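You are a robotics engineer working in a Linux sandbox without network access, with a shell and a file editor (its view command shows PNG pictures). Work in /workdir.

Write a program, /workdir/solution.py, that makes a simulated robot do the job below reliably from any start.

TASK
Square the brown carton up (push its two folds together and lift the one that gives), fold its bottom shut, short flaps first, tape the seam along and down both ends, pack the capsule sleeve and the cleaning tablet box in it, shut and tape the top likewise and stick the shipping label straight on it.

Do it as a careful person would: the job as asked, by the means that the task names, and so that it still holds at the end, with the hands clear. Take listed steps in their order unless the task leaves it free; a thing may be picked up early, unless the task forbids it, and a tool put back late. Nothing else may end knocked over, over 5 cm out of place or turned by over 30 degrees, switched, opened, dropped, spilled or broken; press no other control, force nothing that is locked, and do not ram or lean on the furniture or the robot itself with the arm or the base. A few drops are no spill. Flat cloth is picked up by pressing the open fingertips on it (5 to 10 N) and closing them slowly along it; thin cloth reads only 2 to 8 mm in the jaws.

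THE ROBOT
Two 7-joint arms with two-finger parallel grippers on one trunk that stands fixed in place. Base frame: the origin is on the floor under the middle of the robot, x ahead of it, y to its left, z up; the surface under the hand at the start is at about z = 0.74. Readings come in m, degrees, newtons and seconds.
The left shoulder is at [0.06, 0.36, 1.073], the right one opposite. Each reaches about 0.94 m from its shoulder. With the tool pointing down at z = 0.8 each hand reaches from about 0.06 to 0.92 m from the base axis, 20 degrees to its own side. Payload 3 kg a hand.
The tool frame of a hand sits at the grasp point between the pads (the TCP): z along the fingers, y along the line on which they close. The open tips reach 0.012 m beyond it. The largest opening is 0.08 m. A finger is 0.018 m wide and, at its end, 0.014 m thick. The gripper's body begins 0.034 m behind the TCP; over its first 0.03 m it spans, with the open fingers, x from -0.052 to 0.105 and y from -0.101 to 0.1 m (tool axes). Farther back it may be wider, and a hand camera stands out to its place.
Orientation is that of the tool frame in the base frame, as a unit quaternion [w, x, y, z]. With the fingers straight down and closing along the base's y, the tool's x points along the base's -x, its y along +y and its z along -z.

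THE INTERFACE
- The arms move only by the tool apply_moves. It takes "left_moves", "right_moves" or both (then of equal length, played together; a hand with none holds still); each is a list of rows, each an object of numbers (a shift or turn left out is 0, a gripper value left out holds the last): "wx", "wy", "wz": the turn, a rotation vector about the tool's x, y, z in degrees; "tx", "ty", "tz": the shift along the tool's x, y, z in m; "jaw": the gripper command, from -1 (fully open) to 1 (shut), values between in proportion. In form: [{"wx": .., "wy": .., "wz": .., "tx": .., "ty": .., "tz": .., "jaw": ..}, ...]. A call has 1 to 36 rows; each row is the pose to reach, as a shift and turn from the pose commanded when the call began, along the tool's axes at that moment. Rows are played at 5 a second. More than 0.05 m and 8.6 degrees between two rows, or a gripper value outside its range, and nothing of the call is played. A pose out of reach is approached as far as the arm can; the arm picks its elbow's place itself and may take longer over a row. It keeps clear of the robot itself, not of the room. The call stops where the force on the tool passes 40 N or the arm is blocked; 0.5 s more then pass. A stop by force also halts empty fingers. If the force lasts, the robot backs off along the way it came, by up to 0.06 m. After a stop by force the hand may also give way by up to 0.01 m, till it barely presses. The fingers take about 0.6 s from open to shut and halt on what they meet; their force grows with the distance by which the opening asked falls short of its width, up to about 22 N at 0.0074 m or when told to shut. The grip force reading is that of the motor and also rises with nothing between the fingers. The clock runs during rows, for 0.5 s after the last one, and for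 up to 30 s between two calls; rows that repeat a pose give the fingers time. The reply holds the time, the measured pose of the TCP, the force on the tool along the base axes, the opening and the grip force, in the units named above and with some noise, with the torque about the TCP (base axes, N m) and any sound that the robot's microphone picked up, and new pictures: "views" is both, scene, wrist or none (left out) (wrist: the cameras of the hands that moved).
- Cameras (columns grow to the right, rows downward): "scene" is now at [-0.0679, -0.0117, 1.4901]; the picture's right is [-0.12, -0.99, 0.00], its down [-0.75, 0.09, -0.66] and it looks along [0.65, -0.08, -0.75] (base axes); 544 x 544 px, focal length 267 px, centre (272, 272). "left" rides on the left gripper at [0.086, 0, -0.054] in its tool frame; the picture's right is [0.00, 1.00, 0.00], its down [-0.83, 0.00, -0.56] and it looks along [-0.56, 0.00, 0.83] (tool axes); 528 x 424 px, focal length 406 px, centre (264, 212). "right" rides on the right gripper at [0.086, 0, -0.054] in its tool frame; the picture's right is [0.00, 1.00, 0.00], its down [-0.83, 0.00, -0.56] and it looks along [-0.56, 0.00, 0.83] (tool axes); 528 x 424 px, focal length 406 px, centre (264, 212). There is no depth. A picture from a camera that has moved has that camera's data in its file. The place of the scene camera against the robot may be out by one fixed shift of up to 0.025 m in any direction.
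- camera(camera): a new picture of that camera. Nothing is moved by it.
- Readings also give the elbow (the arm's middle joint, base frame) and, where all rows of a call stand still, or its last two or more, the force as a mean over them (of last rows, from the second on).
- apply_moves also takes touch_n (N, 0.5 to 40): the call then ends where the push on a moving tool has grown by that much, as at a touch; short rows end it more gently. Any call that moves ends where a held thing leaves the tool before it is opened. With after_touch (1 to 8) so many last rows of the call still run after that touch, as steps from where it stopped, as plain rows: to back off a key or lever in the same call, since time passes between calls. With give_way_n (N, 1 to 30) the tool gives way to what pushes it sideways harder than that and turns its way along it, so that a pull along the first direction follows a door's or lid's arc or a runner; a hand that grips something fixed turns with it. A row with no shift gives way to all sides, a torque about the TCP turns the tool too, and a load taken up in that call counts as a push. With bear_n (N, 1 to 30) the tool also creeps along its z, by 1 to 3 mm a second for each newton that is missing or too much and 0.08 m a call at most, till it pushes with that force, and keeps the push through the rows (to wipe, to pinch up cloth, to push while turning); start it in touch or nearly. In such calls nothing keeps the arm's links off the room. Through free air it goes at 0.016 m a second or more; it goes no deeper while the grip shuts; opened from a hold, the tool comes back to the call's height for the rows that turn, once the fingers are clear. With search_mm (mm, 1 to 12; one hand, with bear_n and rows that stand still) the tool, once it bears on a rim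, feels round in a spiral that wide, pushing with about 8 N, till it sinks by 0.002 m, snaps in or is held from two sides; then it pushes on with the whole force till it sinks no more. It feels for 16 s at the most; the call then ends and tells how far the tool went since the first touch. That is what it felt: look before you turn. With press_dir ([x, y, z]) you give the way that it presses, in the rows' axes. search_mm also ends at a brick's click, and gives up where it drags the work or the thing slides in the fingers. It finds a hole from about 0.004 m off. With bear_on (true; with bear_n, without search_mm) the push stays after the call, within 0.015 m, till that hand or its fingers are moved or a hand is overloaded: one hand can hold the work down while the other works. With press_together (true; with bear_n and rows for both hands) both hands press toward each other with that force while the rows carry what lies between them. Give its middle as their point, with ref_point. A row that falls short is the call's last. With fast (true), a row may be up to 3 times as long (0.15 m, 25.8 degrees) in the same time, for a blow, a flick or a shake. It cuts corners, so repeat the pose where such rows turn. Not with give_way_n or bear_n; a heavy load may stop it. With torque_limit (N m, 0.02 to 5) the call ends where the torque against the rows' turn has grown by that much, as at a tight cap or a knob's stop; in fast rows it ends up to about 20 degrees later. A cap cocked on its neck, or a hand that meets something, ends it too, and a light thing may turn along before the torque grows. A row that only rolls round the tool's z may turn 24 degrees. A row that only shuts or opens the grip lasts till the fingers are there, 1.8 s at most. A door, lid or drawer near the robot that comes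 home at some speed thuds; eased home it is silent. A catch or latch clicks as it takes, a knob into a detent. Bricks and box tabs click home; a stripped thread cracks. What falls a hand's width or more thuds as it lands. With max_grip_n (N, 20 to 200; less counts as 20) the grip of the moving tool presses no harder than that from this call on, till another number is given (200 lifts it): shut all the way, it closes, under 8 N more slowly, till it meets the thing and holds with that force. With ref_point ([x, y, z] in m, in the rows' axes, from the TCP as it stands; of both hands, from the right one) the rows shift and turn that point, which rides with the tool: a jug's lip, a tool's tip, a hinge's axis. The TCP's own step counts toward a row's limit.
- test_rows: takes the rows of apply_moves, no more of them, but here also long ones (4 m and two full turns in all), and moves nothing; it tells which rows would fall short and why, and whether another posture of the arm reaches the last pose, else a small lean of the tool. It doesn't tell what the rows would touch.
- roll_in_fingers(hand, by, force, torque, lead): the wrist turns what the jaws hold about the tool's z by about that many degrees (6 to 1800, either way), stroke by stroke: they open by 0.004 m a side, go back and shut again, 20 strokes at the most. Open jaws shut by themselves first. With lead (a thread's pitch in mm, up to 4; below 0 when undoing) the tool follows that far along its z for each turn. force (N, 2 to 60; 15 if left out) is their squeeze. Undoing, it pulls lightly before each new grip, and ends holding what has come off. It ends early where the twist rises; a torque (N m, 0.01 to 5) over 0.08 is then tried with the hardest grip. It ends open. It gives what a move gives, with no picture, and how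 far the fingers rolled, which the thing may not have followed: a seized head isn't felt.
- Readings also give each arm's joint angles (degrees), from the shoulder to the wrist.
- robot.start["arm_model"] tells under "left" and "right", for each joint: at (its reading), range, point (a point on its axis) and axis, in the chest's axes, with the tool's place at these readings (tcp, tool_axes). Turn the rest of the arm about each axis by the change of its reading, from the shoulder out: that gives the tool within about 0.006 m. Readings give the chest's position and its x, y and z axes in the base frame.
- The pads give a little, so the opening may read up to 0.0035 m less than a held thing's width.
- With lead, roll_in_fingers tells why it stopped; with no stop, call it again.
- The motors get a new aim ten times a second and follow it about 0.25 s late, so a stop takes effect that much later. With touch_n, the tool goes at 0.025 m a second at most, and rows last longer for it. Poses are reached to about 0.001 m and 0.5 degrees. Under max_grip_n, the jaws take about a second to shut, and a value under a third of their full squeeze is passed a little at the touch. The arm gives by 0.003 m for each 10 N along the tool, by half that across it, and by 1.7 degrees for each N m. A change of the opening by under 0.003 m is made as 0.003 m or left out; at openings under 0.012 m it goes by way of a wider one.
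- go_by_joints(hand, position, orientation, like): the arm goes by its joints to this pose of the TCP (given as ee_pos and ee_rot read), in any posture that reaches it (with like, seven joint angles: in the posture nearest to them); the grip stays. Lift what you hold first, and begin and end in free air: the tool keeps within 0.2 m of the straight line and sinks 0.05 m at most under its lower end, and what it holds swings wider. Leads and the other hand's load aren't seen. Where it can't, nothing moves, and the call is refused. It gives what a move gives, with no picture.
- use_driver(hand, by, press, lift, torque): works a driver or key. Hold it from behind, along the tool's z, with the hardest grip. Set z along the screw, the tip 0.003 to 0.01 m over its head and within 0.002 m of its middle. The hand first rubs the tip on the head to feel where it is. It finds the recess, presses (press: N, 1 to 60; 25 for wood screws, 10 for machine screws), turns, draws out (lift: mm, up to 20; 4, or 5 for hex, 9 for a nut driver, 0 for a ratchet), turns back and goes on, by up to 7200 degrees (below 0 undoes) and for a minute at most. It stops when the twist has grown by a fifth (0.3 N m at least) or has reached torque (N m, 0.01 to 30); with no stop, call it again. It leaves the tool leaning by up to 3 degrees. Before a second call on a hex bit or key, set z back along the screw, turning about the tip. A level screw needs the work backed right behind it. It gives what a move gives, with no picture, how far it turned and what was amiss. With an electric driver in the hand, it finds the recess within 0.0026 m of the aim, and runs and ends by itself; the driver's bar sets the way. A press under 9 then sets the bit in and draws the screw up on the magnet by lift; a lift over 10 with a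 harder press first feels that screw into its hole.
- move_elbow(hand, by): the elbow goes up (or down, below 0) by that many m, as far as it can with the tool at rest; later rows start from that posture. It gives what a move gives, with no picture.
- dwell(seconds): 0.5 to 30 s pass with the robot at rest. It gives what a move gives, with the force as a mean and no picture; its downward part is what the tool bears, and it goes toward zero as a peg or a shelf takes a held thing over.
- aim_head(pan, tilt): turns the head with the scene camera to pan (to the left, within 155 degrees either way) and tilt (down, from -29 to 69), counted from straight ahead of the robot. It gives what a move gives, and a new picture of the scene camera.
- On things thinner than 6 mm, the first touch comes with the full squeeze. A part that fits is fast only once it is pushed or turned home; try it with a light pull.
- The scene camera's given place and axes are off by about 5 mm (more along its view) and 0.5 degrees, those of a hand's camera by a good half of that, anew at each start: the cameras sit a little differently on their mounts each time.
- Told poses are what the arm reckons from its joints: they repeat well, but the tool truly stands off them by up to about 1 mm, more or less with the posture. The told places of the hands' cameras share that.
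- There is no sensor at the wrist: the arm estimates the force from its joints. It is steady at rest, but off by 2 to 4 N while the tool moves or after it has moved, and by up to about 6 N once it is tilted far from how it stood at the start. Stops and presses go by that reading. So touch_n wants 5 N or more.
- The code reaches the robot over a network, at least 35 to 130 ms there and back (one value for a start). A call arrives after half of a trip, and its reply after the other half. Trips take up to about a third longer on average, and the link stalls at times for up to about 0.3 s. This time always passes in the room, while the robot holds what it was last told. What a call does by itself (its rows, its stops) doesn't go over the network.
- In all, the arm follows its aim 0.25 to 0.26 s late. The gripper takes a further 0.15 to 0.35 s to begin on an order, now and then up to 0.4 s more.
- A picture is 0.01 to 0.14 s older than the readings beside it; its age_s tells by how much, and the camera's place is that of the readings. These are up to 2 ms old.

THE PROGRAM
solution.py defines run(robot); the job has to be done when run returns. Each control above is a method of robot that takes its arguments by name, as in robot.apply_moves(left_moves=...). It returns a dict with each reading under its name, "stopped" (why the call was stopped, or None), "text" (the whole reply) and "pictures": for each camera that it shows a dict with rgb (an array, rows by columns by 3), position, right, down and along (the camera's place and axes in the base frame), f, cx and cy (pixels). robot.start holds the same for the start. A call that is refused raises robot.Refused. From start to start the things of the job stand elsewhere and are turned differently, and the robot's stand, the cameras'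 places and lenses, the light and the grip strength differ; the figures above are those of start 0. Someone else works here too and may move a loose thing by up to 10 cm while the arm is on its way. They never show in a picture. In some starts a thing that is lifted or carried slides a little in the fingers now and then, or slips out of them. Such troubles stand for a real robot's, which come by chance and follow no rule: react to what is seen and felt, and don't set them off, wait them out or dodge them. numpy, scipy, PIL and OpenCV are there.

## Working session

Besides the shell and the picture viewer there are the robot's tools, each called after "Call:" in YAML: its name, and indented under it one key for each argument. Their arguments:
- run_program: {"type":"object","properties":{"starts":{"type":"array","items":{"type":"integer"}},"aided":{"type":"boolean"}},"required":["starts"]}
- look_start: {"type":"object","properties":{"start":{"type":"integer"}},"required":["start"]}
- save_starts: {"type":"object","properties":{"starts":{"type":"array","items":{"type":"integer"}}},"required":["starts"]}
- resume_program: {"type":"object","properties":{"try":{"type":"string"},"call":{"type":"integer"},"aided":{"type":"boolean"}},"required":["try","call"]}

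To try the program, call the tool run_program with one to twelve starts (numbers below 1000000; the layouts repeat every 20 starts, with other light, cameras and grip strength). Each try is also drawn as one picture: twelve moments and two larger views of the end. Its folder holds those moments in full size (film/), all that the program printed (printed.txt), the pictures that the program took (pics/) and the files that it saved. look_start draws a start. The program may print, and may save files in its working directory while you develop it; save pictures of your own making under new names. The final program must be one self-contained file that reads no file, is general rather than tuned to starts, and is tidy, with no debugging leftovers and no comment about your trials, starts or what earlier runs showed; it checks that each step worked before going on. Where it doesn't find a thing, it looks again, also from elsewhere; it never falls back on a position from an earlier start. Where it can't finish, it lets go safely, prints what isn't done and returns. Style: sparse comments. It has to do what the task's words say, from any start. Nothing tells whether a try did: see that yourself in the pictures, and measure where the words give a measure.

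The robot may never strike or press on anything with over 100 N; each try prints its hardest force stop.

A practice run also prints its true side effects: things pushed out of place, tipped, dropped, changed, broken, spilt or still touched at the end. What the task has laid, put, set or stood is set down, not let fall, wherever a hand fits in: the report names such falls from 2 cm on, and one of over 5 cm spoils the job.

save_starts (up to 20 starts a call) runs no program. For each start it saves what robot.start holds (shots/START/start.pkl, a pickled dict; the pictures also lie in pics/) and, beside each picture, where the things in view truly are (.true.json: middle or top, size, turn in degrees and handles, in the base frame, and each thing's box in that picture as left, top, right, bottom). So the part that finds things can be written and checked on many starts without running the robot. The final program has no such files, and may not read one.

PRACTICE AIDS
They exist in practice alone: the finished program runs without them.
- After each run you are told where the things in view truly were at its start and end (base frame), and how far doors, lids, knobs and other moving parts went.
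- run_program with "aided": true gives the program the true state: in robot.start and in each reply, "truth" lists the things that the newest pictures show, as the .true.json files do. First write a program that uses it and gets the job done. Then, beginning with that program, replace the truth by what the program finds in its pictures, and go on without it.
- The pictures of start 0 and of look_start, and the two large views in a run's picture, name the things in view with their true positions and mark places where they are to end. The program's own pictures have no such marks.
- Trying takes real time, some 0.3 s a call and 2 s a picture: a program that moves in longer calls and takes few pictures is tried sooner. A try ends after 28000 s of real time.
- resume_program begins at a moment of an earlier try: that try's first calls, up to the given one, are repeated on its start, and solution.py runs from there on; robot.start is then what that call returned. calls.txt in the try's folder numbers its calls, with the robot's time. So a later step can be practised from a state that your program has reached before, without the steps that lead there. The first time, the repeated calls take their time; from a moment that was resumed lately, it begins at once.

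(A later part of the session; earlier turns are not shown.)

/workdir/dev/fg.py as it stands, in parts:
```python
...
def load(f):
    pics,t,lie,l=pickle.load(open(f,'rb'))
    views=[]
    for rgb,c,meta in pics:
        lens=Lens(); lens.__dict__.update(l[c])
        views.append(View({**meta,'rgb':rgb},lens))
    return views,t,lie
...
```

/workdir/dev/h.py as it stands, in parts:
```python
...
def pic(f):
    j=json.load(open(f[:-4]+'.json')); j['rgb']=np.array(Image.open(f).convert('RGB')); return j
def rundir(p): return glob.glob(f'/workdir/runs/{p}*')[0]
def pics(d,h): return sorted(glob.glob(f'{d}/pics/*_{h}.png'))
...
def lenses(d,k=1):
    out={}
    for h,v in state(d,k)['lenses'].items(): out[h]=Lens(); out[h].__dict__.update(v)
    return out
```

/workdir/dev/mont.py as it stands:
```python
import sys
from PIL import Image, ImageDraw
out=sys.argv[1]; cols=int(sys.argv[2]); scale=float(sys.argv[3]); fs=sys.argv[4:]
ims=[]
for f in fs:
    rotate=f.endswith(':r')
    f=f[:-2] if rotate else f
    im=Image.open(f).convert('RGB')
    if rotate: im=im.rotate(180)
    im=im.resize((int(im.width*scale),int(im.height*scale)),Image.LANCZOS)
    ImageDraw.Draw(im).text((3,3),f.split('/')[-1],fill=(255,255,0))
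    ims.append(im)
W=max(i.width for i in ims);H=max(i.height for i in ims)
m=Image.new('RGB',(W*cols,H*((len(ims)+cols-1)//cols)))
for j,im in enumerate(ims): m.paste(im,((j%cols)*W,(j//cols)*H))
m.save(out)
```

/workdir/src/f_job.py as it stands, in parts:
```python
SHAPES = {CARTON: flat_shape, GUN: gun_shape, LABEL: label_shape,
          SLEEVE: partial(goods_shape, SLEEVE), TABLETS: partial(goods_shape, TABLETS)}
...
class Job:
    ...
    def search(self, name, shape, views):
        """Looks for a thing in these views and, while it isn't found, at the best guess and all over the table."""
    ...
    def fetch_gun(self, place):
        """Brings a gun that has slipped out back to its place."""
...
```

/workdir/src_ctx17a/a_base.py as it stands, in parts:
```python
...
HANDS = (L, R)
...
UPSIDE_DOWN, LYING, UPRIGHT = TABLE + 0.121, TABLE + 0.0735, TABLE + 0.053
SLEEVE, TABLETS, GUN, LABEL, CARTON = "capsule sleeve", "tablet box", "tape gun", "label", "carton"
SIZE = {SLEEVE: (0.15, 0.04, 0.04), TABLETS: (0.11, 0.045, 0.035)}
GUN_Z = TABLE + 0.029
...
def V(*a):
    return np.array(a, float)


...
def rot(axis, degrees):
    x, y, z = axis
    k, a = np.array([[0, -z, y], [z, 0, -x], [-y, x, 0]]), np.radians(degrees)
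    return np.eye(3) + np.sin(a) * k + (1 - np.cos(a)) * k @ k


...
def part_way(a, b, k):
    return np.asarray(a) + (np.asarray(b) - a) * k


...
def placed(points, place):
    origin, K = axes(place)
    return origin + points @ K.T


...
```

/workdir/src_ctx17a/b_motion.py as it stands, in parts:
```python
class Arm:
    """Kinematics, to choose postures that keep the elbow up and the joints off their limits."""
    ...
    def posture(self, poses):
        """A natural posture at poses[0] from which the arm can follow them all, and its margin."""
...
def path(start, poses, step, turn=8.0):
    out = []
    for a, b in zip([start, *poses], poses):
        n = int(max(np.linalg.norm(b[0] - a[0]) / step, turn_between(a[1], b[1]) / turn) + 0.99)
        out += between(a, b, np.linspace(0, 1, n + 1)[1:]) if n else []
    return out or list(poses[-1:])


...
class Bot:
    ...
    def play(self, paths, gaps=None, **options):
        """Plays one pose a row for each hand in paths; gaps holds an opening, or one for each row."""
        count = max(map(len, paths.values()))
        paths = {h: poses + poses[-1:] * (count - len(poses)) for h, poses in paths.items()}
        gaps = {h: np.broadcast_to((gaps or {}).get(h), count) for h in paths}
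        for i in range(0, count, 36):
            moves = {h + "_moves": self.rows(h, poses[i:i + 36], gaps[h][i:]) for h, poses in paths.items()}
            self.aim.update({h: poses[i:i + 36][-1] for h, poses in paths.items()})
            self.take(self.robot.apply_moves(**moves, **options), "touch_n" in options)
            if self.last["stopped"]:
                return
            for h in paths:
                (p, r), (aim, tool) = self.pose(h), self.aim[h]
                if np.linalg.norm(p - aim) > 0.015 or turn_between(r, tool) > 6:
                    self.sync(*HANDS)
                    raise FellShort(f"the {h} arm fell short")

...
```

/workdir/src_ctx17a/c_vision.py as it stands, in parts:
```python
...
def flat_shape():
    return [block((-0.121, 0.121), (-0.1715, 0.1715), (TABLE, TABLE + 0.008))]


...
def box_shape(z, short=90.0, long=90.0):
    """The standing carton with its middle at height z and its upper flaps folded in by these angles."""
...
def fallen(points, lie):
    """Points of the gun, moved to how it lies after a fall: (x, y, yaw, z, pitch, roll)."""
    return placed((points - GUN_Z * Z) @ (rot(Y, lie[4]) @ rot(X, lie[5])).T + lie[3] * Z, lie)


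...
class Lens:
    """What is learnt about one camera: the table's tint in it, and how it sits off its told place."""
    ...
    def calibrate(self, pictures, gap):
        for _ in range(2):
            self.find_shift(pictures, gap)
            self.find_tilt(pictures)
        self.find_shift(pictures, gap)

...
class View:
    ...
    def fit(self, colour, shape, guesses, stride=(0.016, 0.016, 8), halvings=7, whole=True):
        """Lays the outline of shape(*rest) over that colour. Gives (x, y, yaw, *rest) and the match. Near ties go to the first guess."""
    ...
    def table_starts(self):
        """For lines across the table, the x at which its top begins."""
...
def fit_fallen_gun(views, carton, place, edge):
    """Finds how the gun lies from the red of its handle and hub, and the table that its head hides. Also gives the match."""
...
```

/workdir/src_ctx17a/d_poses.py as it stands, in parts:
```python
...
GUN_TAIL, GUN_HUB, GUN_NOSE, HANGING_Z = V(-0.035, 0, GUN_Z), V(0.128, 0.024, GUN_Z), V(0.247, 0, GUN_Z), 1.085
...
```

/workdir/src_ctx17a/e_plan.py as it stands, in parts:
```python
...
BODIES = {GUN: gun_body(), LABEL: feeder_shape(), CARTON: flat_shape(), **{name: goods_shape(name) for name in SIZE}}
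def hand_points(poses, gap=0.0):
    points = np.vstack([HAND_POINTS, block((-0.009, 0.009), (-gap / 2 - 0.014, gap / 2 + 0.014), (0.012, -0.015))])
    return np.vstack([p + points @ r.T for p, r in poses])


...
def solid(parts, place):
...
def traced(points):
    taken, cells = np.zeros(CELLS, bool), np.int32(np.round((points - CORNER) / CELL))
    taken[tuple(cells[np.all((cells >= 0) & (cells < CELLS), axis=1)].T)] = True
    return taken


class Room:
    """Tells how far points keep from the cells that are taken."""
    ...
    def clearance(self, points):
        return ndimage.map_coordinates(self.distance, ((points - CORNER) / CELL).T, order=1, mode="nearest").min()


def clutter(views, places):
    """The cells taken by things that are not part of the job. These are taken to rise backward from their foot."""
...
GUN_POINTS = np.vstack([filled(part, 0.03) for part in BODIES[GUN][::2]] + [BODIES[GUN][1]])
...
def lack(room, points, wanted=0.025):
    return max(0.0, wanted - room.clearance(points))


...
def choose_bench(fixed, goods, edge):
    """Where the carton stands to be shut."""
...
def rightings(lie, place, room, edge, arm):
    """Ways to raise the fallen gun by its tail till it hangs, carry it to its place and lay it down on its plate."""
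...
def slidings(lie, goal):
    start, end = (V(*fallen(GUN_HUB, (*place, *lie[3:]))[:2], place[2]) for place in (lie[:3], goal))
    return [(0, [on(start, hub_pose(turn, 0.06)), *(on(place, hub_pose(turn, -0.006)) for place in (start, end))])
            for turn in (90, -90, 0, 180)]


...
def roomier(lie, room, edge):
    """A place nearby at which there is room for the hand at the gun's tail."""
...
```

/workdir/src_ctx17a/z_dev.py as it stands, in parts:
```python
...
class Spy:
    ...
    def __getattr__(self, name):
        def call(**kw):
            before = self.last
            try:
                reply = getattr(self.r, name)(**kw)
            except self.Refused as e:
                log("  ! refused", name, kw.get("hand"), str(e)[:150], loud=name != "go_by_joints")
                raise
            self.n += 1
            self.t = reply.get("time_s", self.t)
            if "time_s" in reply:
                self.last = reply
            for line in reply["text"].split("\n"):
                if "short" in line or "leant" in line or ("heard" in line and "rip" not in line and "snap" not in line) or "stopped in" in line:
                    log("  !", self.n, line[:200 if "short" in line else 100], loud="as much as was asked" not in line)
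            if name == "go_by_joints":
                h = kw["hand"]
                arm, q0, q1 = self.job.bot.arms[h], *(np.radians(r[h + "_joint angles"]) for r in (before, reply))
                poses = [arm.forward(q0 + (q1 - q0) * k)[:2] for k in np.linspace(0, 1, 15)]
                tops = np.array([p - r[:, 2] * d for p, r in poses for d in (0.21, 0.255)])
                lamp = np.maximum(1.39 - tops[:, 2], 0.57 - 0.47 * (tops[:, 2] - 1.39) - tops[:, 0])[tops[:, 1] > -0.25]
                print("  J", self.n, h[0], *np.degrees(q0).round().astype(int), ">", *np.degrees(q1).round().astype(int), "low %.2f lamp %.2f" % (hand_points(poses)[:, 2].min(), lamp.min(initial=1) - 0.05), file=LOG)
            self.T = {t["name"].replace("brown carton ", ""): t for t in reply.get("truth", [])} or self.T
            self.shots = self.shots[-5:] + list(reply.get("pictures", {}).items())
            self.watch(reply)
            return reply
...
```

```bash
cd /workdir && cat dev/p7.py; sed -n 120,173p src/z_dev.py | cut -c1-260; grep -n "def fit_fallen_gun" -A42 src/c_vision.py; grep -n "def fallen" -A8 src/c_vision.py; awk '{print $1,$2,$4}' runs/145_start4002/calls.txt | sed -n 345,480p | tr '\n' ';' | sed 's/apply_moves/M/g; s/camera/C/g; s/go_by_joints/J/g'
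```

```text
# re-survey offline from runs' pictures and plan
import sys; sys.path.insert(0,'/workdir/dev')
from h import *
class B: pass
def resurvey(d):
    s=state(d,1); job=Job.__new__(Job); job.lenses=lenses(d)
    P={h:[pic(f) for f in pics(d,h)[1:3]] for h in HANDS}
    starts=sum((View(P[h][0],job.lenses[h]).table_starts() for h in HANDS),[]); job.edge=float(np.percentile(starts,25))
    views=[View(P[h][i],job.lenses[h],job.edge) for i in (0,1) for h in HANDS]
    res={n:max((v.search(n,sh) for v in views),key=lambda r:r[0]) for n,sh in SHAPES.items()}
    job.places={n:r[1] for n,r in res.items()}; job.clutter=clutter(views[:2],job.places)
    job.bot=B(); job.bot.arms={h:Arm(s['start']['arm_model'][h],np.array(s['start']['chest position'])) for h in HANDS}
    return job,res
if __name__=='__main__':
  for p in sys.argv[1:]:
    job,res=resurvey(rundir(p)); job.gun_load=None; job.gun_shift=0; job.blocked=set(); notes=[]; arms=job.bot.arms
    job.locate=lambda name: job.places[name]
    def take_gun(shift=0): job.places[GUN]=job.places[GUN]+shift*X; notes.append('gun %.2f'%shift)
    job.take_gun=take_gun; job.put_gun_down=lambda:None
    def take_goods(name,ways):
        w=first_in_reach(name,ways,arms); notes.append(f'{name[:3]} {w and (w.hand[0],w.lean,w.roll,round(float(w.cramped),3))} {w and w.goal.round(2)}'); job.n=name; return w
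    job.take_goods=take_goods
    def set_down(h,place,*p): job.places[job.n]=place
    job.set_down=set_down
    job.make_room(); flat=job.choose_flat(*SIZE); fixed=job.room(GUN,LABEL); start=job.places[CARTON]
    mn=lambda room,sw:'%d'%(1000*min(room.clearance(p) for p in sw))
    print(p,'edge %.3f'%job.edge,[round(float(r[0]),2) for r in res.values()],job.bench,mn(fixed,bench_sweeps(job.bench)),flat,mn(fixed,opening_sweeps(start,flat,job.bench)),*notes)
    elif tag == "peek":
        out = []
        for h in HANDS:
            v = View(self.picture(h), self.lenses[h], self.edge, self.bot.gap(h))
            if a[0]:
                f, m = v.fit(CARTON, lambda: a[0], [self.places[CARTON]], (0.006, 0.006, 3), 4, whole=False)
                out += [short((f - self.places[CARTON]) * (1000, 1000, 1)), "%.2f" % m]
        log("  peek", self.robot.n, *out)
    elif tag == "trouble":
        log("  TROUBLE c%d" % self.robot.n, [f.name for f in traceback.extract_tb(sys.exc_info()[2])][1:], loud=True)
        log([(self.bot.pose(h)[0], self.bot.last[h + "_joint angles"]) for h in HANDS])
        self.picture("scene")
    else:
        log(" ", tag, *map(short, a))


Job.note = note


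def run(robot):
    spy = Spy(robot)
    state = pickle.loads(zlib.decompress(base64.b64decode(STATE))) if STATE else None
    if state:
        spy.start = {**robot.start, **state["start"]}
    job = spy.job = Job(spy)
    if state:
        job.__dict__.update(state["job"])
        job.bot.aim = state["aim"]
        job.__dict__.pop("gun_load", None)
        job.shapes = job.shapes or {CARTON: box_shape(UPRIGHT if FIRST > 8 else UPSIDE_DOWN, 85, 48)}
        job.seen = type("Blind", (), {"holds": lambda *a: False})()
        for c in HANDS:
            d = state["lenses"][c]
            job.lenses[c].__dict__.update(d if isinstance(d, dict) else {"tint": d[0], "shift": d[1]})

    def save(k):
        pickle.dump({"call": spy.n, "start": {n: spy.start[n] for n in ("arm_model", "chest position")}, "aim": job.bot.aim,
                     "lenses": {c: l.__dict__ for c, l in job.lenses.items()},
                     "job": {n: v for n, v in job.__dict__.items() if n not in ("robot", "bot", "lenses", "seen")}}, open(f"state{k}.pkl", "wb"))

    plan = job.steps()
    for k in range(FIRST, min(LAST, len(plan))):
        save(k)
        log(k, plan[k].what[:24], "t%.0f c%d" % (spy.t, spy.n))
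        if not job.carry_out(plan[max(0, k - 1)], plan[k]):
            log("GAVE UP", k, loud=True)
            break
        if k == 1:
            log("  edge %.3f" % job.edge, "bench", job.bench, "flat", job.choose_flat(*SIZE))
    else:
        save(k + 1)
        log("END", k + 1, loud=True)
    if LAST >= len(plan):
        job.withdraw()
278:def fit_fallen_gun(views, carton, place, edge):
279-    """Finds how the gun lies from the red of its handle and hub, and the table that its head hides. Also gives the match."""
280-    (handle, hub), head, room = gun_shape(), gun_body()[1:], Room(solid(carton[:1], place))
281-    images = [(np.maximum(view.evidence("red"), np.float32(view.draw(carton, place)) - 1), np.float32(view.table)) for view in views]
282-    corners = np.vstack([handle, *head])
283-
284-    def reds(view, lie):
285-        over, under = np.linalg.norm(fallen(V(GUN_Z + 1, GUN_Z - 1)[:, None] * Z, lie) - view.eye, axis=1)
286-        parts = (handle, hub) if over < under else (np.minimum(handle, (0.05, 1, 1)), hub[hub[:, 1] > 0.039] - 0.051 * Z)
287-        return [fallen(part, lie) for part in parts]
288-
289-    def score(lie):
290-        hiding, points = [fallen(part, lie) for part in head], fallen(corners, lie)
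291-        seen = sum(view.total(red, reds(view, lie)) - 0.3 * view.total(table, hiding) for view, (red, table) in zip(views, images))
292-        return seen - 2e5 * max(0, TABLE - 0.008 - points[:, 2].min(), -0.015 - room.clearance(points), edge + 0.02 - hiding[0][:, 0].mean())
293-
294-    def best(guesses, stride=V(0.012, 0.012, 8, 0.012, 8, 24)):
295-        return max((climb(score, guess, stride, 2) for guess in sorted(guesses, key=score)[-7:]), key=lambda result: result[1])[0]
296-
297-    guesses = []
298-    for pitch, roll in ((-21, -90), (-8, 90), *itertools.product((-20, 0, 12, 25, 40), (0, 180))):
299-        z = TABLE - fallen(corners, (0, 0, 0, 0, pitch, roll))[:, 2].min()
300-        guesses += [V(*at[:2], yaw, z, pitch, roll) for view in views for at in view.blobs("red", z, 0.0006) for yaw in range(0, 360, 15)]
301-    if not guesses:
302-        return None, 0.0
303-    x, y, yaw, z, pitch, roll = best(guesses)
304-    lie = best([V(x, y, yaw + 90 - 90 * s, z, s * pitch, roll + turn) for s in (1, -1) for turn in (0, 90, 180, 270)])
305-    lie = climb(score, lie, (0.006, 0.006, 4, 0.006, 4, 12), 4)[0]
306-    return lie, sorted(view.match("red", reds(view, lie)[:1], (0, 0, 0)) for view in views)[-2]
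307-
308-
40:def fallen(points, lie):
41-    """Points of the gun, moved to how it lies after a fall: (x, y, yaw, z, pitch, roll)."""
42-    return placed((points - GUN_Z * Z) @ (rot(Y, lie[4]) @ rot(X, lie[5])).T + lie[3] * Z, lie)
43-
44-
45-def goods_shape(name):
46-    length, width, height = SIZE[name]
47-    return [block((-length / 2, length / 2), (-width / 2, width / 2), (TABLE, TABLE + height))]
48-
345 867.6 M;346 869.2 M;347 874.6 J;348 876.2 M;349 876.2 C;350 877.5 M;351 880.4 J;352 881.5 M;353 881.6 C;354 884.7 M;355 885.9 M;356 887.8 J;357 890.0 M;358 890.0 C;359 893.3 M;360 899.1 M;361 899.1 C;362 905.4 M;363 907.0 M;364 912.9 J;365 914.7 M;366 917.6 M;367 919.8 M;368 924.1 M;369 927.1 M;370 929.3 M;371 931.1 M;372 933.1 J;373 934.2 M;374 934.3 C;375 935.5 M;376 938.3 J;377 939.5 M;378 939.5 C;379 940.8 M;380 945.5 J;381 947.2 M;382 947.3 C;383 948.6 M;384 955.6 J;385 957.4 M;386 957.5 C;387 970.4 M;388 974.5 M;389 976.2 M;390 977.6 M;391 980.7 M;392 980.8 C;393 982.1 M;394 987.0 J;395 988.5 M;396 988.5 C;397 989.8 M;398 997.0 J;399 998.3 M;400 998.4 C;401 1008.8 M;402 1012.9 M;403 1013.6 M;404 1015.0 M;405 1017.9 M;406 1018.0 C;407 1019.3 M;408 1024.2 J;409 1025.8 M;410 1025.8 C;411 1027.1 M;412 1034.2 J;413 1035.6 M;414 1035.6 C;415 1045.9 M;416 1050.0 M;417 1050.8 M;418 1052.1 M;419 1055.0 M;420 1055.1 C;421 1056.4 M;422 1061.3 J;423 1062.8 M;424 1062.9 C;425 1064.2 M;426 1071.3 J;427 1072.6 M;428 1072.7 C;429 1083.0 M;430 1087.1 M;431 1087.8 M;432 1089.2 M;433 1092.1 M;434 1092.1 C;435 1093.4 M;436 1098.3 J;437 1099.9 M;438 1099.9 C;439 1101.2 M;440 1108.3 J;441 1109.7 M;442 1109.7 C;443 1120.0 M;444 1124.2 M;445 1124.9 M;446 1126.2 M;447 1129.1 M;448 1129.2 C;449 1130.5 M;450 1135.4 J;451 1136.9 M;452 1137.0 C;453 1138.3 M;454 1145.4 J;455 1146.7 M;456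 1146.8 C;457 1157.2 M;458 1161.4 M;459 1162.1 M;460 1163.5 M;461 1166.2 M;462 1168.6 M;463 1172.0 M;464 1172.0 C;465 1175.7 M;466 1178.6 M;467 1178.7 C;468 1180.0 M;469 1184.9 J;470 1186.6 M;471 1186.7 C;472 1187.9 M;473 1195.1 J;474 1196.4 M;475 1196.5 C;476 1206.7 M;477 1210.8 M;478 1211.8 M;479 1213.1 M;480 1216.0 M;
```

```bash
cd /workdir && cat dev/h.py; ls runs/145_start4002/pics | head -12 | tr '\n' ' '; ls runs/145_start4002/pics/*.png | xargs -n1 basename | sed -n 55,110p | tr '\n' ' '; awk '{print $1,$2,$4}' runs/145_start4002/calls.txt | sed -n 290,346p | tr '\n' ';' | sed 's/apply_moves/M/g; s/camera/C/g; s/go_by_joints/J/g'; grep -n "def calibrate" -B12 -A30 src/c_vision.py; cat runs/145_start4002/pics/003_left.json | head -c 900
```

```text
# offline harness: from h import *
import sys,pickle,time,glob,json,os
from PIL import Image
for _f in sorted(glob.glob('/workdir/src/[a-f]_*.py')): exec(open(_f).read())
np.set_printoptions(precision=3, suppress=True, linewidth=200)
def pic(f):
    j=json.load(open(f[:-4]+'.json')); j['rgb']=np.array(Image.open(f).convert('RGB')); return j
def rundir(p): return glob.glob(f'/workdir/runs/{p}*')[0]
def pics(d,h): return sorted(glob.glob(f'{d}/pics/*_{h}.png'))
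def state(d,k): return pickle.load(open(f'{d}/state{k}.pkl','rb'))
def lenses(d,k=1):
    out={}
    for h,v in state(d,k)['lenses'].items(): out[h]=Lens(); out[h].__dict__.update(v)
    return out
000_left.json 000_left.png 000_right.json 000_right.png 000_scene.json 000_scene.png 005_left.json 005_left.png 006_right.json 006_right.png 008_left.json 008_left.png 156_left.png 163_right.png 201_left.png 205_left.png 206_right.png 211_left.png 218_left.png 224_left.png 232_left.png 238_left.png 251_left.png 253_left.png 256_left.png 267_left.png 270_right.png 273_right.png 283_left.png 288_left.png 299_left.png 304_left.png 318_left.png 323_right.png 328_left.png 335_right.png 375_left.png 381_right.png 383_right.png 387_right.png 391_right.png 396_right.png 400_right.png 406_left.png 409_right.png 423_right.png 427_right.png 431_right.png 435_right.png 441_right.png 446_right.png 450_right.png 456_right.png 460_right.png 464_right.png 471_right.png 475_right.png 479_right.png 485_right.png 489_right.png 494_right.png 500_right.png 504_right.png 508_right.png 517_left.png 520_right.png 524_right.png 528_right.png 290 756.6 C;291 759.2 M;292 761.3 M;293 764.0 M;294 769.7 M;295 773.7 M;296 776.8 M;297 778.0 M;298 778.7 M;299 779.5 M;300 780.2 M;301 781.0 M;302 781.7 M;303 782.5 M;304 783.2 M;305 784.0 M;306 784.7 M;307 785.5 M;308 788.6 M;309 790.2 M;310 791.7 M;311 797.5 M;312 799.4 M;313 800.8 M;314 805.9 M;315 808.5 M;316 812.2 M;317 813.8 M;318 815.9 M;319 817.1 M;320 818.2 M;321 820.0 M;322 821.2 M;323 825.1 J;324 826.2 M;325 829.4 M;326 830.6 M;327 832.6 J;328 835.0 M;329 835.0 C;330 836.4 M;331 838.5 J;332 839.7 M;333 841.3 M;334 841.3 C;335 844.6 M;336 844.6 C;337 845.9 M;338 850.7 J;339 851.8 M;340 851.9 C;341 853.2 M;342 860.2 J;343 861.9 M;344 862.0 C;345 867.6 M;346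 869.2 M;85-
86-
87-class Lens:
88-    """What is learnt about one camera: the table's tint in it, and how it sits off its told place."""
89-
90-    def __init__(self):
91-        self.tint, self.shift, self.tilt = None, np.zeros(3), np.eye(3)
92-
93-    def place(self, picture):
94-        told = np.array([picture["right"], picture["down"], picture["along"]], float)
95-        return np.array(picture["position"]) + self.shift @ told, self.tilt @ told
96-
97:    def calibrate(self, pictures, gap):
98-        for _ in range(2):
99-            self.find_shift(pictures, gap)
100-            self.find_tilt(pictures)
101-        self.find_shift(pictures, gap)
102-
103-    def find_shift(self, pictures, gap):
104-        picture, grey = pictures[0], np.mean([greys(picture, 0.8) for picture in pictures], 0)
105-        edge = np.vstack([np.linspace(*ends, 16)[1:-1] for ends in FINGER_EDGES]) + gap / 2 * Y
106-        sides = [(np.vstack([edge + k * Y, (edge + k * Y) * (1, -1, 1)]) - CAMERA_AT) @ CAMERA_AXES.T for k in (4e-4, -4e-4)]
107-
108-        def contrast(shifts):
109-            light, dark = (pixels_at(grey, picture, (points - np.reshape(shifts, (-1, 1, 3))) @ self.tilt.T) for points in sides)
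110-            return np.clip(light - dark, -1, 1.2).mean(1)
111-
112-        across = np.linspace(-0.007, 0.007, 29)
113-        shifts = block(across, across, 2 * across)
114-        shift, rating = climb(lambda v: contrast(v)[0], shifts[contrast(shifts).argmax()], (3e-4, 3e-4, 6e-4), 4)
115-        if rating > 0.4:
116-            self.shift = shift
117-
118-    def find_tilt(self, pictures):
119-        """Two pictures from one place, rolled about the line of sight, agree only under the true tilt."""
120-        details = [greys(picture, 1.2) - greys(picture, 5) for picture in pictures]
121-        (eye, axes_now), across = self.place(pictures[0]), np.linspace(-0.36, 0.36, 140)
122-        rays = block(across, across, [1])
123-        rays = rays[np.hypot(*rays.T[:2]) < 0.36] @ axes_now
124-        points = eye + rays * (TABLE - eye[2]) / rays[:, 2:]
125-
126-        def agreement(angles):
127-            self.tilt = rot(X, angles[0]) @ rot(Y, angles[1])cat: runs/145_start4002/pics/003_left.json: No such file or directory
```

```bash
cd /workdir && cat > dev/rs.py <<'E'
# rebuild a Job's survey from a FINAL run's pictures
import sys; sys.path.insert(0,'/workdir/dev')
from h import *
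class B: pass
def rebuild(d, layout):
    start=pickle.load(open(f'/workdir/shots/{layout}/start.pkl','rb'))
    job=Job.__new__(Job); job.lenses={h:Lens() for h in HANDS}
    P={h:[pic(f) for f in pics(d,h)[1:3]] for h in HANDS}
    for h in HANDS: job.lenses[h].calibrate(P[h],0.08)
    starts=sum((View(P[h][0],job.lenses[h]).table_starts() for h in HANDS),[]); job.edge=float(np.percentile(starts,25))
    views=[View(P[h][i],job.lenses[h],job.edge) for i in (0,1) for h in HANDS]
    job.places={n:max((v.search(n,sh) for v in views),key=lambda r:r[0])[1] for n,sh in SHAPES.items()}
    job.clutter=clutter(views[:2],job.places)
    job.bot=B(); job.bot.arms={h:Arm(start['arm_model'][h],np.array(start['chest position'])) for h in HANDS}
    job.start=start
    return job
def P(d,n):
    f=glob.glob(f'{d}/pics/{n:03d}_*.png')[0]; return pic(f), f.split('_')[-1][:-4]
E
cat > /tmp/a.py <<'E'
import sys; sys.path.insert(0,'/workdir/dev')
from rs import *
d=rundir('145_start4002'); job=rebuild(d,2); print(job.edge,job.places)
pickle.dump((job.lenses,job.edge,job.places,job.clutter),open('/tmp/j4002.pkl','wb'))
fs=sorted(glob.glob(d+'/pics/*.json'),key=lambda f:int(os.path.basename(f).split('_')[0]))
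for f in fs:
    n=int(os.path.basename(f).split('_')[0])
    if 310<n<560:
        j=json.load(open(f)); print(os.path.basename(f)[:-5],np.round(j['position'],2),np.round(j['along'],2),end=' | ')
E
python /tmp/a.py
```

```text
0.23000000000000012 {'carton': array([ 0.407, -0.268,  7.   ]), 'tape gun': array([ 0.36 , -0.517,  0.   ]), 'label': array([  0.426,   0.176, -29.75 ]), 'capsule sleeve': array([  0.586,  -0.048, -64.25 ]), 'tablet box': array([ 0.607, -0.3  , 62.   ])}
318_left [ 0.32 -0.1   1.18] [ 0.34 -0.14 -0.93] | 323_right [ 0.31 -0.53  1.05] [ 0.34  0.14 -0.93] | 328_left [ 0.38 -0.15  1.  ] [ 0.66 -0.59 -0.47] | 335_right [ 0.32 -0.52  0.85] [ 0.78 -0.01 -0.62] | 375_left [ 0.32 -0.11  1.18] [ 0.34 -0.14 -0.93] | 381_right [ 0.23 -0.43  1.12] [ 0.56 -0.01 -0.83] | 383_right [ 0.39 -0.65  1.12] [ 0.19  0.53 -0.83] | 387_right [ 0.39 -0.2   1.12] [ 0.19 -0.53 -0.83] | 391_right [ 0.71 -0.43  1.12] [-0.56 -0.   -0.83] | 396_right [ 0.21 -0.22  1.12] [ 0.56  0.   -0.83] | 400_right [ 0.37 -0.44  1.12] [ 0.19  0.53 -0.83] | 406_left [0.37 0.01 1.12] [ 0.19 -0.53 -0.83] | 409_right [ 0.69 -0.22  1.12] [-0.56 -0.   -0.83] | 423_right [ 0.23 -0.31  1.12] [ 0.56  0.   -0.83] | 427_right [ 0.38 -0.54  1.12] [ 0.19  0.53 -0.83] | 431_right [ 0.38 -0.09  1.12] [ 0.19 -0.53 -0.83] | 435_right [ 0.7  -0.32  1.12] [-0.56  0.   -0.83] | 441_right [ 0.27 -0.56  1.11] [ 0.19  0.53 -0.83] | 446_right [ 0.27 -0.12  1.12] [ 0.2  -0.53 -0.82] | 450_right [ 0.59 -0.34  1.12] [-0.56  0.   -0.83] | 456_right [ 0.28 -0.55  1.11] [ 0.19  0.53 -0.83] | 460_right [ 0.28 -0.11  1.12] [ 0.19 -0.53 -0.83] | 464_right [ 0.6  -0.33  1.12] [-0.57  0.   -0.82] | 471_right [ 0.28 -0.55  1.11] [ 0.19  0.53 -0.83] | 475_right [ 0.28 -0.11  1.12] [ 0.19 -0.53 -0.83] | 479_right [ 0.6  -0.33  1.12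] [-0.56  0.   -0.83] | 485_right [ 0.28 -0.55  1.11] [ 0.19  0.52 -0.83] | 489_right [ 0.28 -0.11  1.12] [ 0.19 -0.53 -0.82] | 494_right [ 0.6  -0.33  1.12] [-0.57  0.   -0.82] | 500_right [ 0.28 -0.55  1.11] [ 0.19  0.53 -0.83] | 504_right [ 0.28 -0.11  1.12] [ 0.19 -0.53 -0.83] | 508_right [ 0.6  -0.33  1.12] [-0.56  0.   -0.83] | 517_left [ 0.32 -0.1   1.18] [ 0.34 -0.14 -0.93] | 520_right [ 0.28 -0.55  1.12] [ 0.19  0.53 -0.83] | 524_right [ 0.28 -0.11  1.12] [ 0.19 -0.53 -0.83] | 528_right [ 0.6  -0.33  1.12] [-0.56  0.   -0.83] | 534_right [ 0.28 -0.55  1.11] [ 0.19  0.53 -0.83] | 539_right [ 0.28 -0.11  1.12] [ 0.2  -0.53 -0.82] | 543_right [ 0.6  -0.33  1.12] [-0.57  0.   -0.82] | 549_right [ 0.27 -0.55  1.11] [ 0.19  0.52 -0.83] | 553_right [ 0.27 -0.11  1.12] [ 0.2  -0.53 -0.83] | 557_right [ 0.59 -0.33  1.12] [-0.56  0.   -0.83] | 
```

```bash
cd /workdir && cat > /tmp/b.py <<'E'
import sys; sys.path.insert(0,'/workdir/dev')
from rs import *
d=rundir('145_start4002'); lens,edge,places,clut=pickle.load(open('/tmp/j4002.pkl','rb'))
start=pickle.load(open('shots/2/start.pkl','rb')); arms={h:Arm(start['arm_model'][h],np.array(start['chest position'])) for h in HANDS}
def view(n,e=None):
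    p,h=P(d,n); return View(p,lens[h],e) if e else View(p,lens[h])
home=view(323,edge).fit(GUN,gun_shape,[(0.46,-0.51,0)],(0.016,0.016,6)); print('home',home)
shape=box_shape(UPRIGHT,85,48)
c,m=view(375,edge).fit(CARTON,lambda:shape,[(0.46,-0.16,2)],(0.016,0.016,6)); print('carton',c,m)
room=Room(clut,solid(BODIES[LABEL],places[LABEL]),solid(shape,c))
out=[]
for grp in ([381,383,387,391],[396,400,406,409],[423,427,431,435],[441,446,450],[456,460,464],[471,475,479],[520,524,528]):
    lie,m=fit_fallen_gun([view(n) for n in grp],shape,c,edge); out.append(lie)
    way=next(rightings(lie,places[GUN],room,edge,arms[R]),None)
    print(grp[0],lie,round(m,2),'righting' if way else 'none', 'roomier',roomier(lie,room,edge))
pickle.dump((out,c),open('/tmp/l4002.pkl','wb'))
E
python /tmp/b.py; python dev/mont.py /tmp/m.png 4 0.6 $(for n in 375_left 381_right 396_right 409_right 423_right 435_right 450_right 460_right; do echo runs/145_start4002/pics/$n.png; done)
```

```text
home (array([  0.515,  -0.494, -49.5  ]), np.float64(0.1639212750529404))
carton [ 0.458 -0.16   3.5  ] 0.8668479930624662
381 [  0.458  -0.271  97.5     0.869 -22.5   279.   ] 0.89 righting roomier [ 0.478 -0.271 97.5  ]
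396 [  0.456  -0.263 278.5     0.873  27.    271.5  ] 0.81 none roomier [  0.466  -0.343 288.5  ]
423 [  0.313  -0.295 312.      0.77    1.      1.5  ] 0.95 none roomier [  0.313  -0.295 322.   ]
441 [  0.315  -0.294 322.      0.769   1.      3.   ] 0.92 none roomier [  0.315  -0.294 322.   ]
456 [  0.315  -0.294 322.      0.769   1.      3.   ] 0.92 none roomier [  0.315  -0.294 322.   ]
471 [  0.316  -0.294 322.      0.77    1.5     3.   ] 0.92 none roomier [  0.316  -0.294 322.   ]
520 [  0.315  -0.294 322.      0.769   1.      3.   ] 0.92 none roomier [  0.315  -0.294 322.   ]
```

View /tmp/m.png

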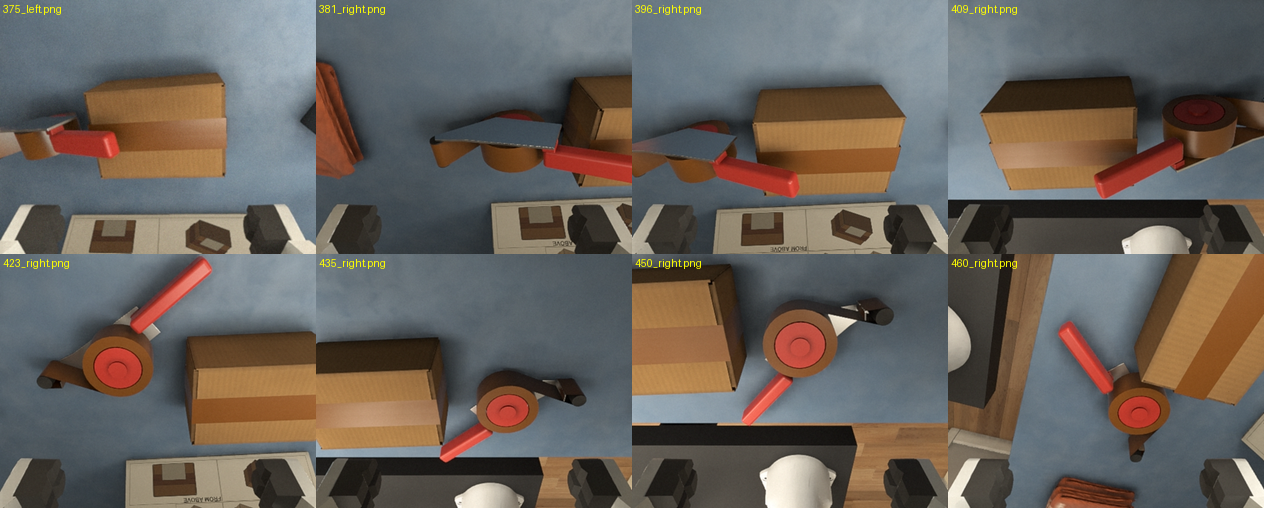

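```bash
cd /workdir
cat > /tmp/c.py <<'E'
import sys; sys.path.insert(0,'/workdir/dev')
from rs import *
from multiprocessing import Pool
def one(i):
    d=glob.glob(f'/workdir/runs/13[78]_start{3000+i}')[0]; job=rebuild(d,i)
    job.bench=choose_bench(job.room(GUN,LABEL),job.room(*SIZE),job.edge)
    return dict(edge=job.edge,places=job.places,clutter=job.clutter,bench=job.bench,start={k:job.start[k] for k in('arm_model','chest position')})
with Pool(2) as p: out=p.map(one,range(20))
pickle.dump(out,open('/workdir/dev/layouts.pkl','wb'))
for o in out: print('%.2f'%o['edge'],o['places'][GUN],o['bench'],o['places'][LABEL])
E
time python /tmp/c.py; sed -n 1,39p src/c_vision.py; grep -n "def climb" -A16 src/c_vision.py
```

```text
0.28 [ 0.473 -0.485 -0.25 ] [ 0.435 -0.17  -2.   ] [  0.529   0.155 -13.5  ]
0.23 [ 0.328 -0.36   2.75 ] [ 0.42 -0.05  1.  ] [ 0.472  0.309 -6.5  ]
0.23 [ 0.362 -0.518  0.   ] [ 0.46 -0.17  1.  ] [  0.427   0.174 -29.5  ]
0.28 [ 0.428 -0.392 -3.75 ] [ 0.42 -0.07 -5.  ] [ 0.633  0.251 18.25 ]
0.28 [ 0.473 -0.389 -2.   ] [ 0.42 -0.11 -2.  ] [  0.6     0.171 -24.   ]
0.28 [ 0.402 -0.492  3.5  ] [ 0.43 -0.1  -2.  ] [  0.687   0.176 -11.5  ]
0.23 [ 0.491 -0.444 -0.5  ] [ 0.43 -0.13 -2.  ] [  0.417   0.27  -38.5  ]
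0.23 [ 0.354 -0.444  5.   ] [ 0.43 -0.12  1.  ] [  0.426   0.201 -12.   ]
0.28 [ 0.456 -0.354  5.25 ] [ 0.42 -0.05 -2.  ] [ 0.585  0.302 -5.   ]
0.23 [ 0.37  -0.462 10.5  ] [ 0.44 -0.11  4.  ] [0.545 0.212 0.25 ]
0.28 [ 0.419 -0.461 11.25 ] [ 0.42 -0.08 -2.  ] [0.597 0.213 0.   ]
0.28 [ 0.42  -0.509 10.75 ] [ 0.42 -0.14 -5.  ] [ 0.595  0.158 -0.5  ]
0.33 [ 0.523 -0.45  -0.5  ] [ 0.43 -0.1  -2.  ] [  0.66    0.229 -32.5  ]
0.23 [ 0.345 -0.492 17.5  ] [ 0.455 -0.13  -2.   ] [ 0.517  0.186 10.   ]
0.28 [ 0.422 -0.46  10.75 ] [ 0.42 -0.08 -2.  ] [ 0.596  0.209 -0.75 ]
0.23 [ 0.344 -0.431  2.75 ] [ 0.455 -0.13  -2.   ] [ 0.495  0.165 24.75 ]
0.33 [ 0.456 -0.329 -8.   ] [ 0.42 -0.05 -8.  ] [ 0.592  0.274 -3.   ]
0.28 [ 0.488 -0.398 -3.   ] [ 0.43 -0.11 -2.  ] [ 0.696  0.256 28.   ]
0.33 [ 0.509 -0.491  0.   ] [ 0.465 -0.14  -2.   ] [0.666 0.19  0.   ]
0.33 [ 0.482 -0.356  4.   ] [ 0.42 -0.07  1.  ] [ 0.538  0.262 33.   ]
CAMERA_AT = V(0.086, 0, -0.054)
CAMERA_AXES = np.array([[0, 1, 0], [-0.8264, 0, -0.5631], [-0.5631, 0, 0.8264]])
# Two edges at which a finger's dark tip meets its white shank: tool frame, y from the pad.
FINGER_EDGES = np.array([[[0.009, 0.0091, 0.0093], [0.009, 0.0091, -0.0053]], [[0.009, 0.008, -0.0053], [0.0, 0.0082, -0.0053]]])


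def disc(x, y, radius, zs):
    return np.array([(x + radius * np.cos(a), y + radius * np.sin(a), z) for a in np.arange(16) * np.pi / 8 for z in zs])


def flat_shape():
    return [block((-0.121, 0.121), (-0.1715, 0.1715), (TABLE, TABLE + 0.008))]


def tube_shape(lean=0.0, far=0.121):
    points = block((-0.121, far), (-HALF[1], HALF[1]), (TABLE, TABLE + 2 * HALF[0]))
    return [points + np.outer(points[:, 2] - LYING, np.tan(np.radians(lean)) * Y)]


def box_shape(z, short=90.0, long=90.0):
    """The standing carton with its middle at height z and its upper flaps folded in by these angles."""
    parts = [block((-HALF[0], HALF[0]), (-HALF[1], HALF[1]), (TABLE, z + 0.05))]
    for angle, out, reach, width, up in ((short, Y, 0.1025, 0.068, 0.0465), (long, X, 0.0725, 0.1, 0.051)):
        a = np.radians(min(angle, 90))
        for s in (-1, 1):
            parts.append(np.array([(z + up + d * np.cos(a)) * Z + s * (reach - d * np.sin(a)) * out + w * np.cross(Z, out)
                                   for d in (0, FLAP) for w in (-width, width)]))
    return parts


def gun_shape():
    return [block((-0.058, 0.069), (-0.01, 0.01), (TABLE + 0.016, TABLE + 0.042)), disc(0.13, 0.026, 0.037, [TABLE + 0.055])]


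def gun_body():
    return [block((-0.06, 0.09), (-0.012, 0.015), (TABLE, TABLE + 0.045)), disc(0.13, 0.026, 0.054, (TABLE, TABLE + 0.058)),
            block((0.17, 0.247), (-0.045, -0.005), (TABLE, TABLE + 0.058))]


62:def climb(score, start, stride, halvings):
63-    at, stride = np.array(start, float), np.array(stride, float)
64-    best = score(at)
65-    for _ in range(halvings):
66-        for _ in range(12):
67-            before = best
68-            for move in filter(any, (*np.diag(stride), *np.diag(-stride))):
69-                rating = score(at + move)
70-                if rating > best:
71-                    at, best = at + move, rating
72-            if best == before:
73-                break
74-        stride /= 2
75-    return at, best
76-
77-
78-def greys(picture, blur):
real	0m29.103s
user	0m49.753s
sys	0m2.124s
```

```bash
cd /workdir && cat > dev/dead.py <<'E'
# offline: does the gun recovery's planner reach home from random lies?  python dev/dead.py N [seed]
import sys; sys.path.insert(0,'/workdir/dev')
from rs import *
from multiprocessing import Pool
LAY=pickle.load(open('/workdir/dev/layouts.pkl','rb'))
def case(k):
    rng=np.random.default_rng(k); o=LAY[k%20]; z=(UPRIGHT,UPSIDE_DOWN)[k//20%2]
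    room=Room(o['clutter'],solid(BODIES[LABEL],o['places'][LABEL]),solid(box_shape(z,85,48),o['bench']))
    while True:
        roll=180*(rng.random()<0.4); hub=V(rng.uniform(o['edge']+0.04,0.7),rng.uniform(-0.58,0.15),rng.uniform(-180,180))
        lie=V(*hub,GUN_Z,0,roll); lie[:2]+=hub[:2]-fallen(GUN_HUB,lie)[:2]
        if room.clearance(fallen(GUN_POINTS,lie))>0 and fallen(GUN_POINTS,lie)[:,0].min()>o['edge']-0.07: return o,room,lie
def go(k):
    o,room,lie=case(k); first=lie.copy(); t=time.time()
    arms={h:Arm(o['start']['arm_model'][h],np.array(o['start']['chest position'])) for h in HANDS}
    job=Job.__new__(Job); job.bot=B(); job.bot.arms=arms; job.edge=o['edge']; job.places=dict(o['places']); job.shapes={CARTON:flat_shape()}
    job.passes=lambda f:True; job.room=lambda *a,**k:room; log=[]; st={'lie':lie}
    job.find_fallen_gun=lambda: st['lie'].copy()
    def right(rise,carry,lay):
        p,r=lay[-1]; yaw=np.degrees(np.arctan2(*(carry[-2][0]-p)[1::-1])); st['lie']=V(*(p-rot(Z,yaw)@GUN_TAIL)[:2],yaw,GUN_Z,0,0); log.append('R')
    def slide(lie,goal,room):
        def rating(choice):
            h,(cost,poses)=choice
            return min(10,arms[h].posture(poses)[1])-1000*(cost+lack(room,hand_points(poses,0.07)))-(h==L)
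        h,(_,poses)=max(itertools.product(HANDS,slidings(lie,goal)),key=rating)
        m=arms[h].posture(poses)[1]; hand=room.clearance(hand_points(path(poses[1],poses[2:],0.03),0.07))
        a,b=(V(*fallen(GUN_HUB,(*p,*lie[3:]))[:2],p[2]) for p in(lie[:3],goal)); body=fallen(GUN_POINTS,(0,0,0,*lie[3:]))-fallen(GUN_HUB,(0,0,0,*lie[3:]))*(1,1,0)
        c=min(room.clearance(placed(body,part_way(a,b,s))) for s in np.linspace(0.1,1,10))
        log.append('S%.0f'%(100*np.linalg.norm((b-a)[:2]))+'!ik'*int(m<1)+'!hand'*int(hand<-0.003)+'!body'*int(c<-0.008))
        st['lie']=V(*goal,*lie[3:])
    job.right_gun=right; job.slide_gun=slide
    try: job.fetch_gun(o['places'][GUN]); ok=True
    except Failed: ok=False
    return k,ok,first,log,time.time()-t
if __name__=='__main__':
    ks=eval(sys.argv[1])
    with Pool(2) as p: out=p.map(go,ks,1)
    for k,ok,first,log,t in out:
        if not ok or any('!' in l for l in log) or len(ks)<25: print(k,'ok' if ok else 'DEAD',first[[0,1,2,5]].round(2),' '.join(log),'%.0fs'%t)
    print(sum(o[1] for o in out),'of',len(out),'clean',sum(o[1] and not any('!' in l for l in o[3]) for o in out),'mean t %.1f'%np.mean([o[4] for o in out]),'moves %.1f'%np.mean([len(o[3]) for o in out]))
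E
OMP_NUM_THREADS=1 timeout 560 python dev/dead.py "range(80)"
```

```text
6 DEAD [  0.31  -0.24 -45.18   0.  ] S3!hand S0 S0 S0 S0 S0 S0 7s
9 ok [ 0.22 -0.41 38.14  0.  ] S21!ik 1s
12 DEAD [  0.34  -0.22 -16.7  180.  ] S1 S0 S0 S0 S0 S0 S0 6s
20 DEAD [  0.37  -0.49   8.14 180.  ] S0 S0 S0 S0 S0 S0 S0 8s
21 DEAD [  0.24  -0.38  46.01 180.  ] S1 S0 S0 S0 S0 S0 S0 16s
25 DEAD [  0.49  -0.48  15.02 180.  ] S2 S0 S0 S0 S0 S0 S0 13s
30 DEAD [  0.45  -0.48  51.88 180.  ] S7 S0 S0 S0 S0 S0 S0 14s
35 DEAD [  0.25  -0.18 -59.81   0.  ] S2 S0 S0 S0 S0 S0 S0 13s
36 DEAD [  0.32  -0.25 -32.94 180.  ] S4 S0 S0 S0 S0 S0 S0 11s
37 DEAD [  0.29  -0.27 -60.08 180.  ] S4!ik S0!ik S0!ik S0!ik S0!ik S0!ik S0!ik 9s
38 DEAD [   0.63   -0.4  -153.51    0.  ] S0 S0 S0 S0 S0 S0 S0 9s
42 DEAD [  0.62  -0.13 -98.19   0.  ] S0 S0 S0 S0 S0 S0 S0 6s
46 DEAD [ 0.23 -0.49 43.87  0.  ] S1 S0 S0 S0 S0 S0 S0 9s
51 DEAD [   0.66   -0.35 -160.36    0.  ] S5 S0 S0 S0 S0 S0 S0 19s
54 DEAD [   0.67   -0.34 -128.42    0.  ] S3 S0 S0 S0 S0 S0 S0 19s
57 ok [  0.7   -0.46 143.99   0.  ] S1!ik R 1s
59 DEAD [  0.35  -0.21 -53.74 180.  ] S4 S0 S0 S0 S0 S0 S0 6s
60 DEAD [   0.64   -0.45 -155.54    0.  ] S2 S0 S0 S0 S0 S0 S0 10s
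69 DEAD [ 0.61 -0.58 88.98  0.  ] S1 S0 S0 S0 S0 S0 S0 7s
72 DEAD [   0.74    0.12 -137.47    0.  ] S1 S0 S0 S0 S0 S0 S0 4s
74 DEAD [  0.34  -0.23 -19.7  180.  ] S3 S0 S0 S0 S0 S0 S0 13s
77 ok [   0.43    0.18 -121.72    0.  ] S3!hand R 2s
61 of 80 clean 58 mean t 3.3 moves 3.0
```

```bash
cd /workdir; cat > /tmp/d.py <<'E'
import sys; sys.path.insert(0,'/workdir/dev')
from dead import *
o=LAY[5]; arm=Arm(o['start']['arm_model'][R],np.array(o['start']['chest position']))
print(np.degrees(arm.low).round(),np.degrees(arm.high).round())
room=Room(traced(V(0.9,0.6,0.75)[None]))
def row(a):
    roll,x,y=a; s=''
    for yaw in range(-180,180,30):
        lie=V(x,y,yaw,GUN_Z,0,roll); lie[:2]+=V(x,y)-fallen(GUN_HUB,lie)[:2]
        s+='#' if next(rightings(lie,V(0.42,-0.46,3),room,0.28,arm),None) else '.'
    return s
args=[(roll,x,y) for roll in(0,180) for x in(0.38,0.48,0.58,0.66) for y in(-0.5,-0.35,-0.1)]
t=time.time()
with Pool(2) as p: out=p.map(row,args,1)
for i in range(0,len(args),3): print(args[i][:2],*out[i:i+3])
print(time.time()-t)
E
OMP_NUM_THREADS=1 python /tmp/d.py
```

```text
[-164.  -99. -164.   35. -164.  -33. -209.] [164.  99. 164. 174. 164. 179. 119.]
(0, 0.38) #.#....##### #..#.....### #...########
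(0, 0.48) #.########## #..######### #...########
(0, 0.58) #.########## #..######### #..#########
(0, 0.66) #.########## #..######### #..#########
(180, 0.38) ####....#### ####.....### #######...##
(180, 0.48) ######..#### ######...### #######...##
(180, 0.58) #######..### #######..### #######...##
(180, 0.66) #######..### #######..### #######...##
112.64433526992798
```

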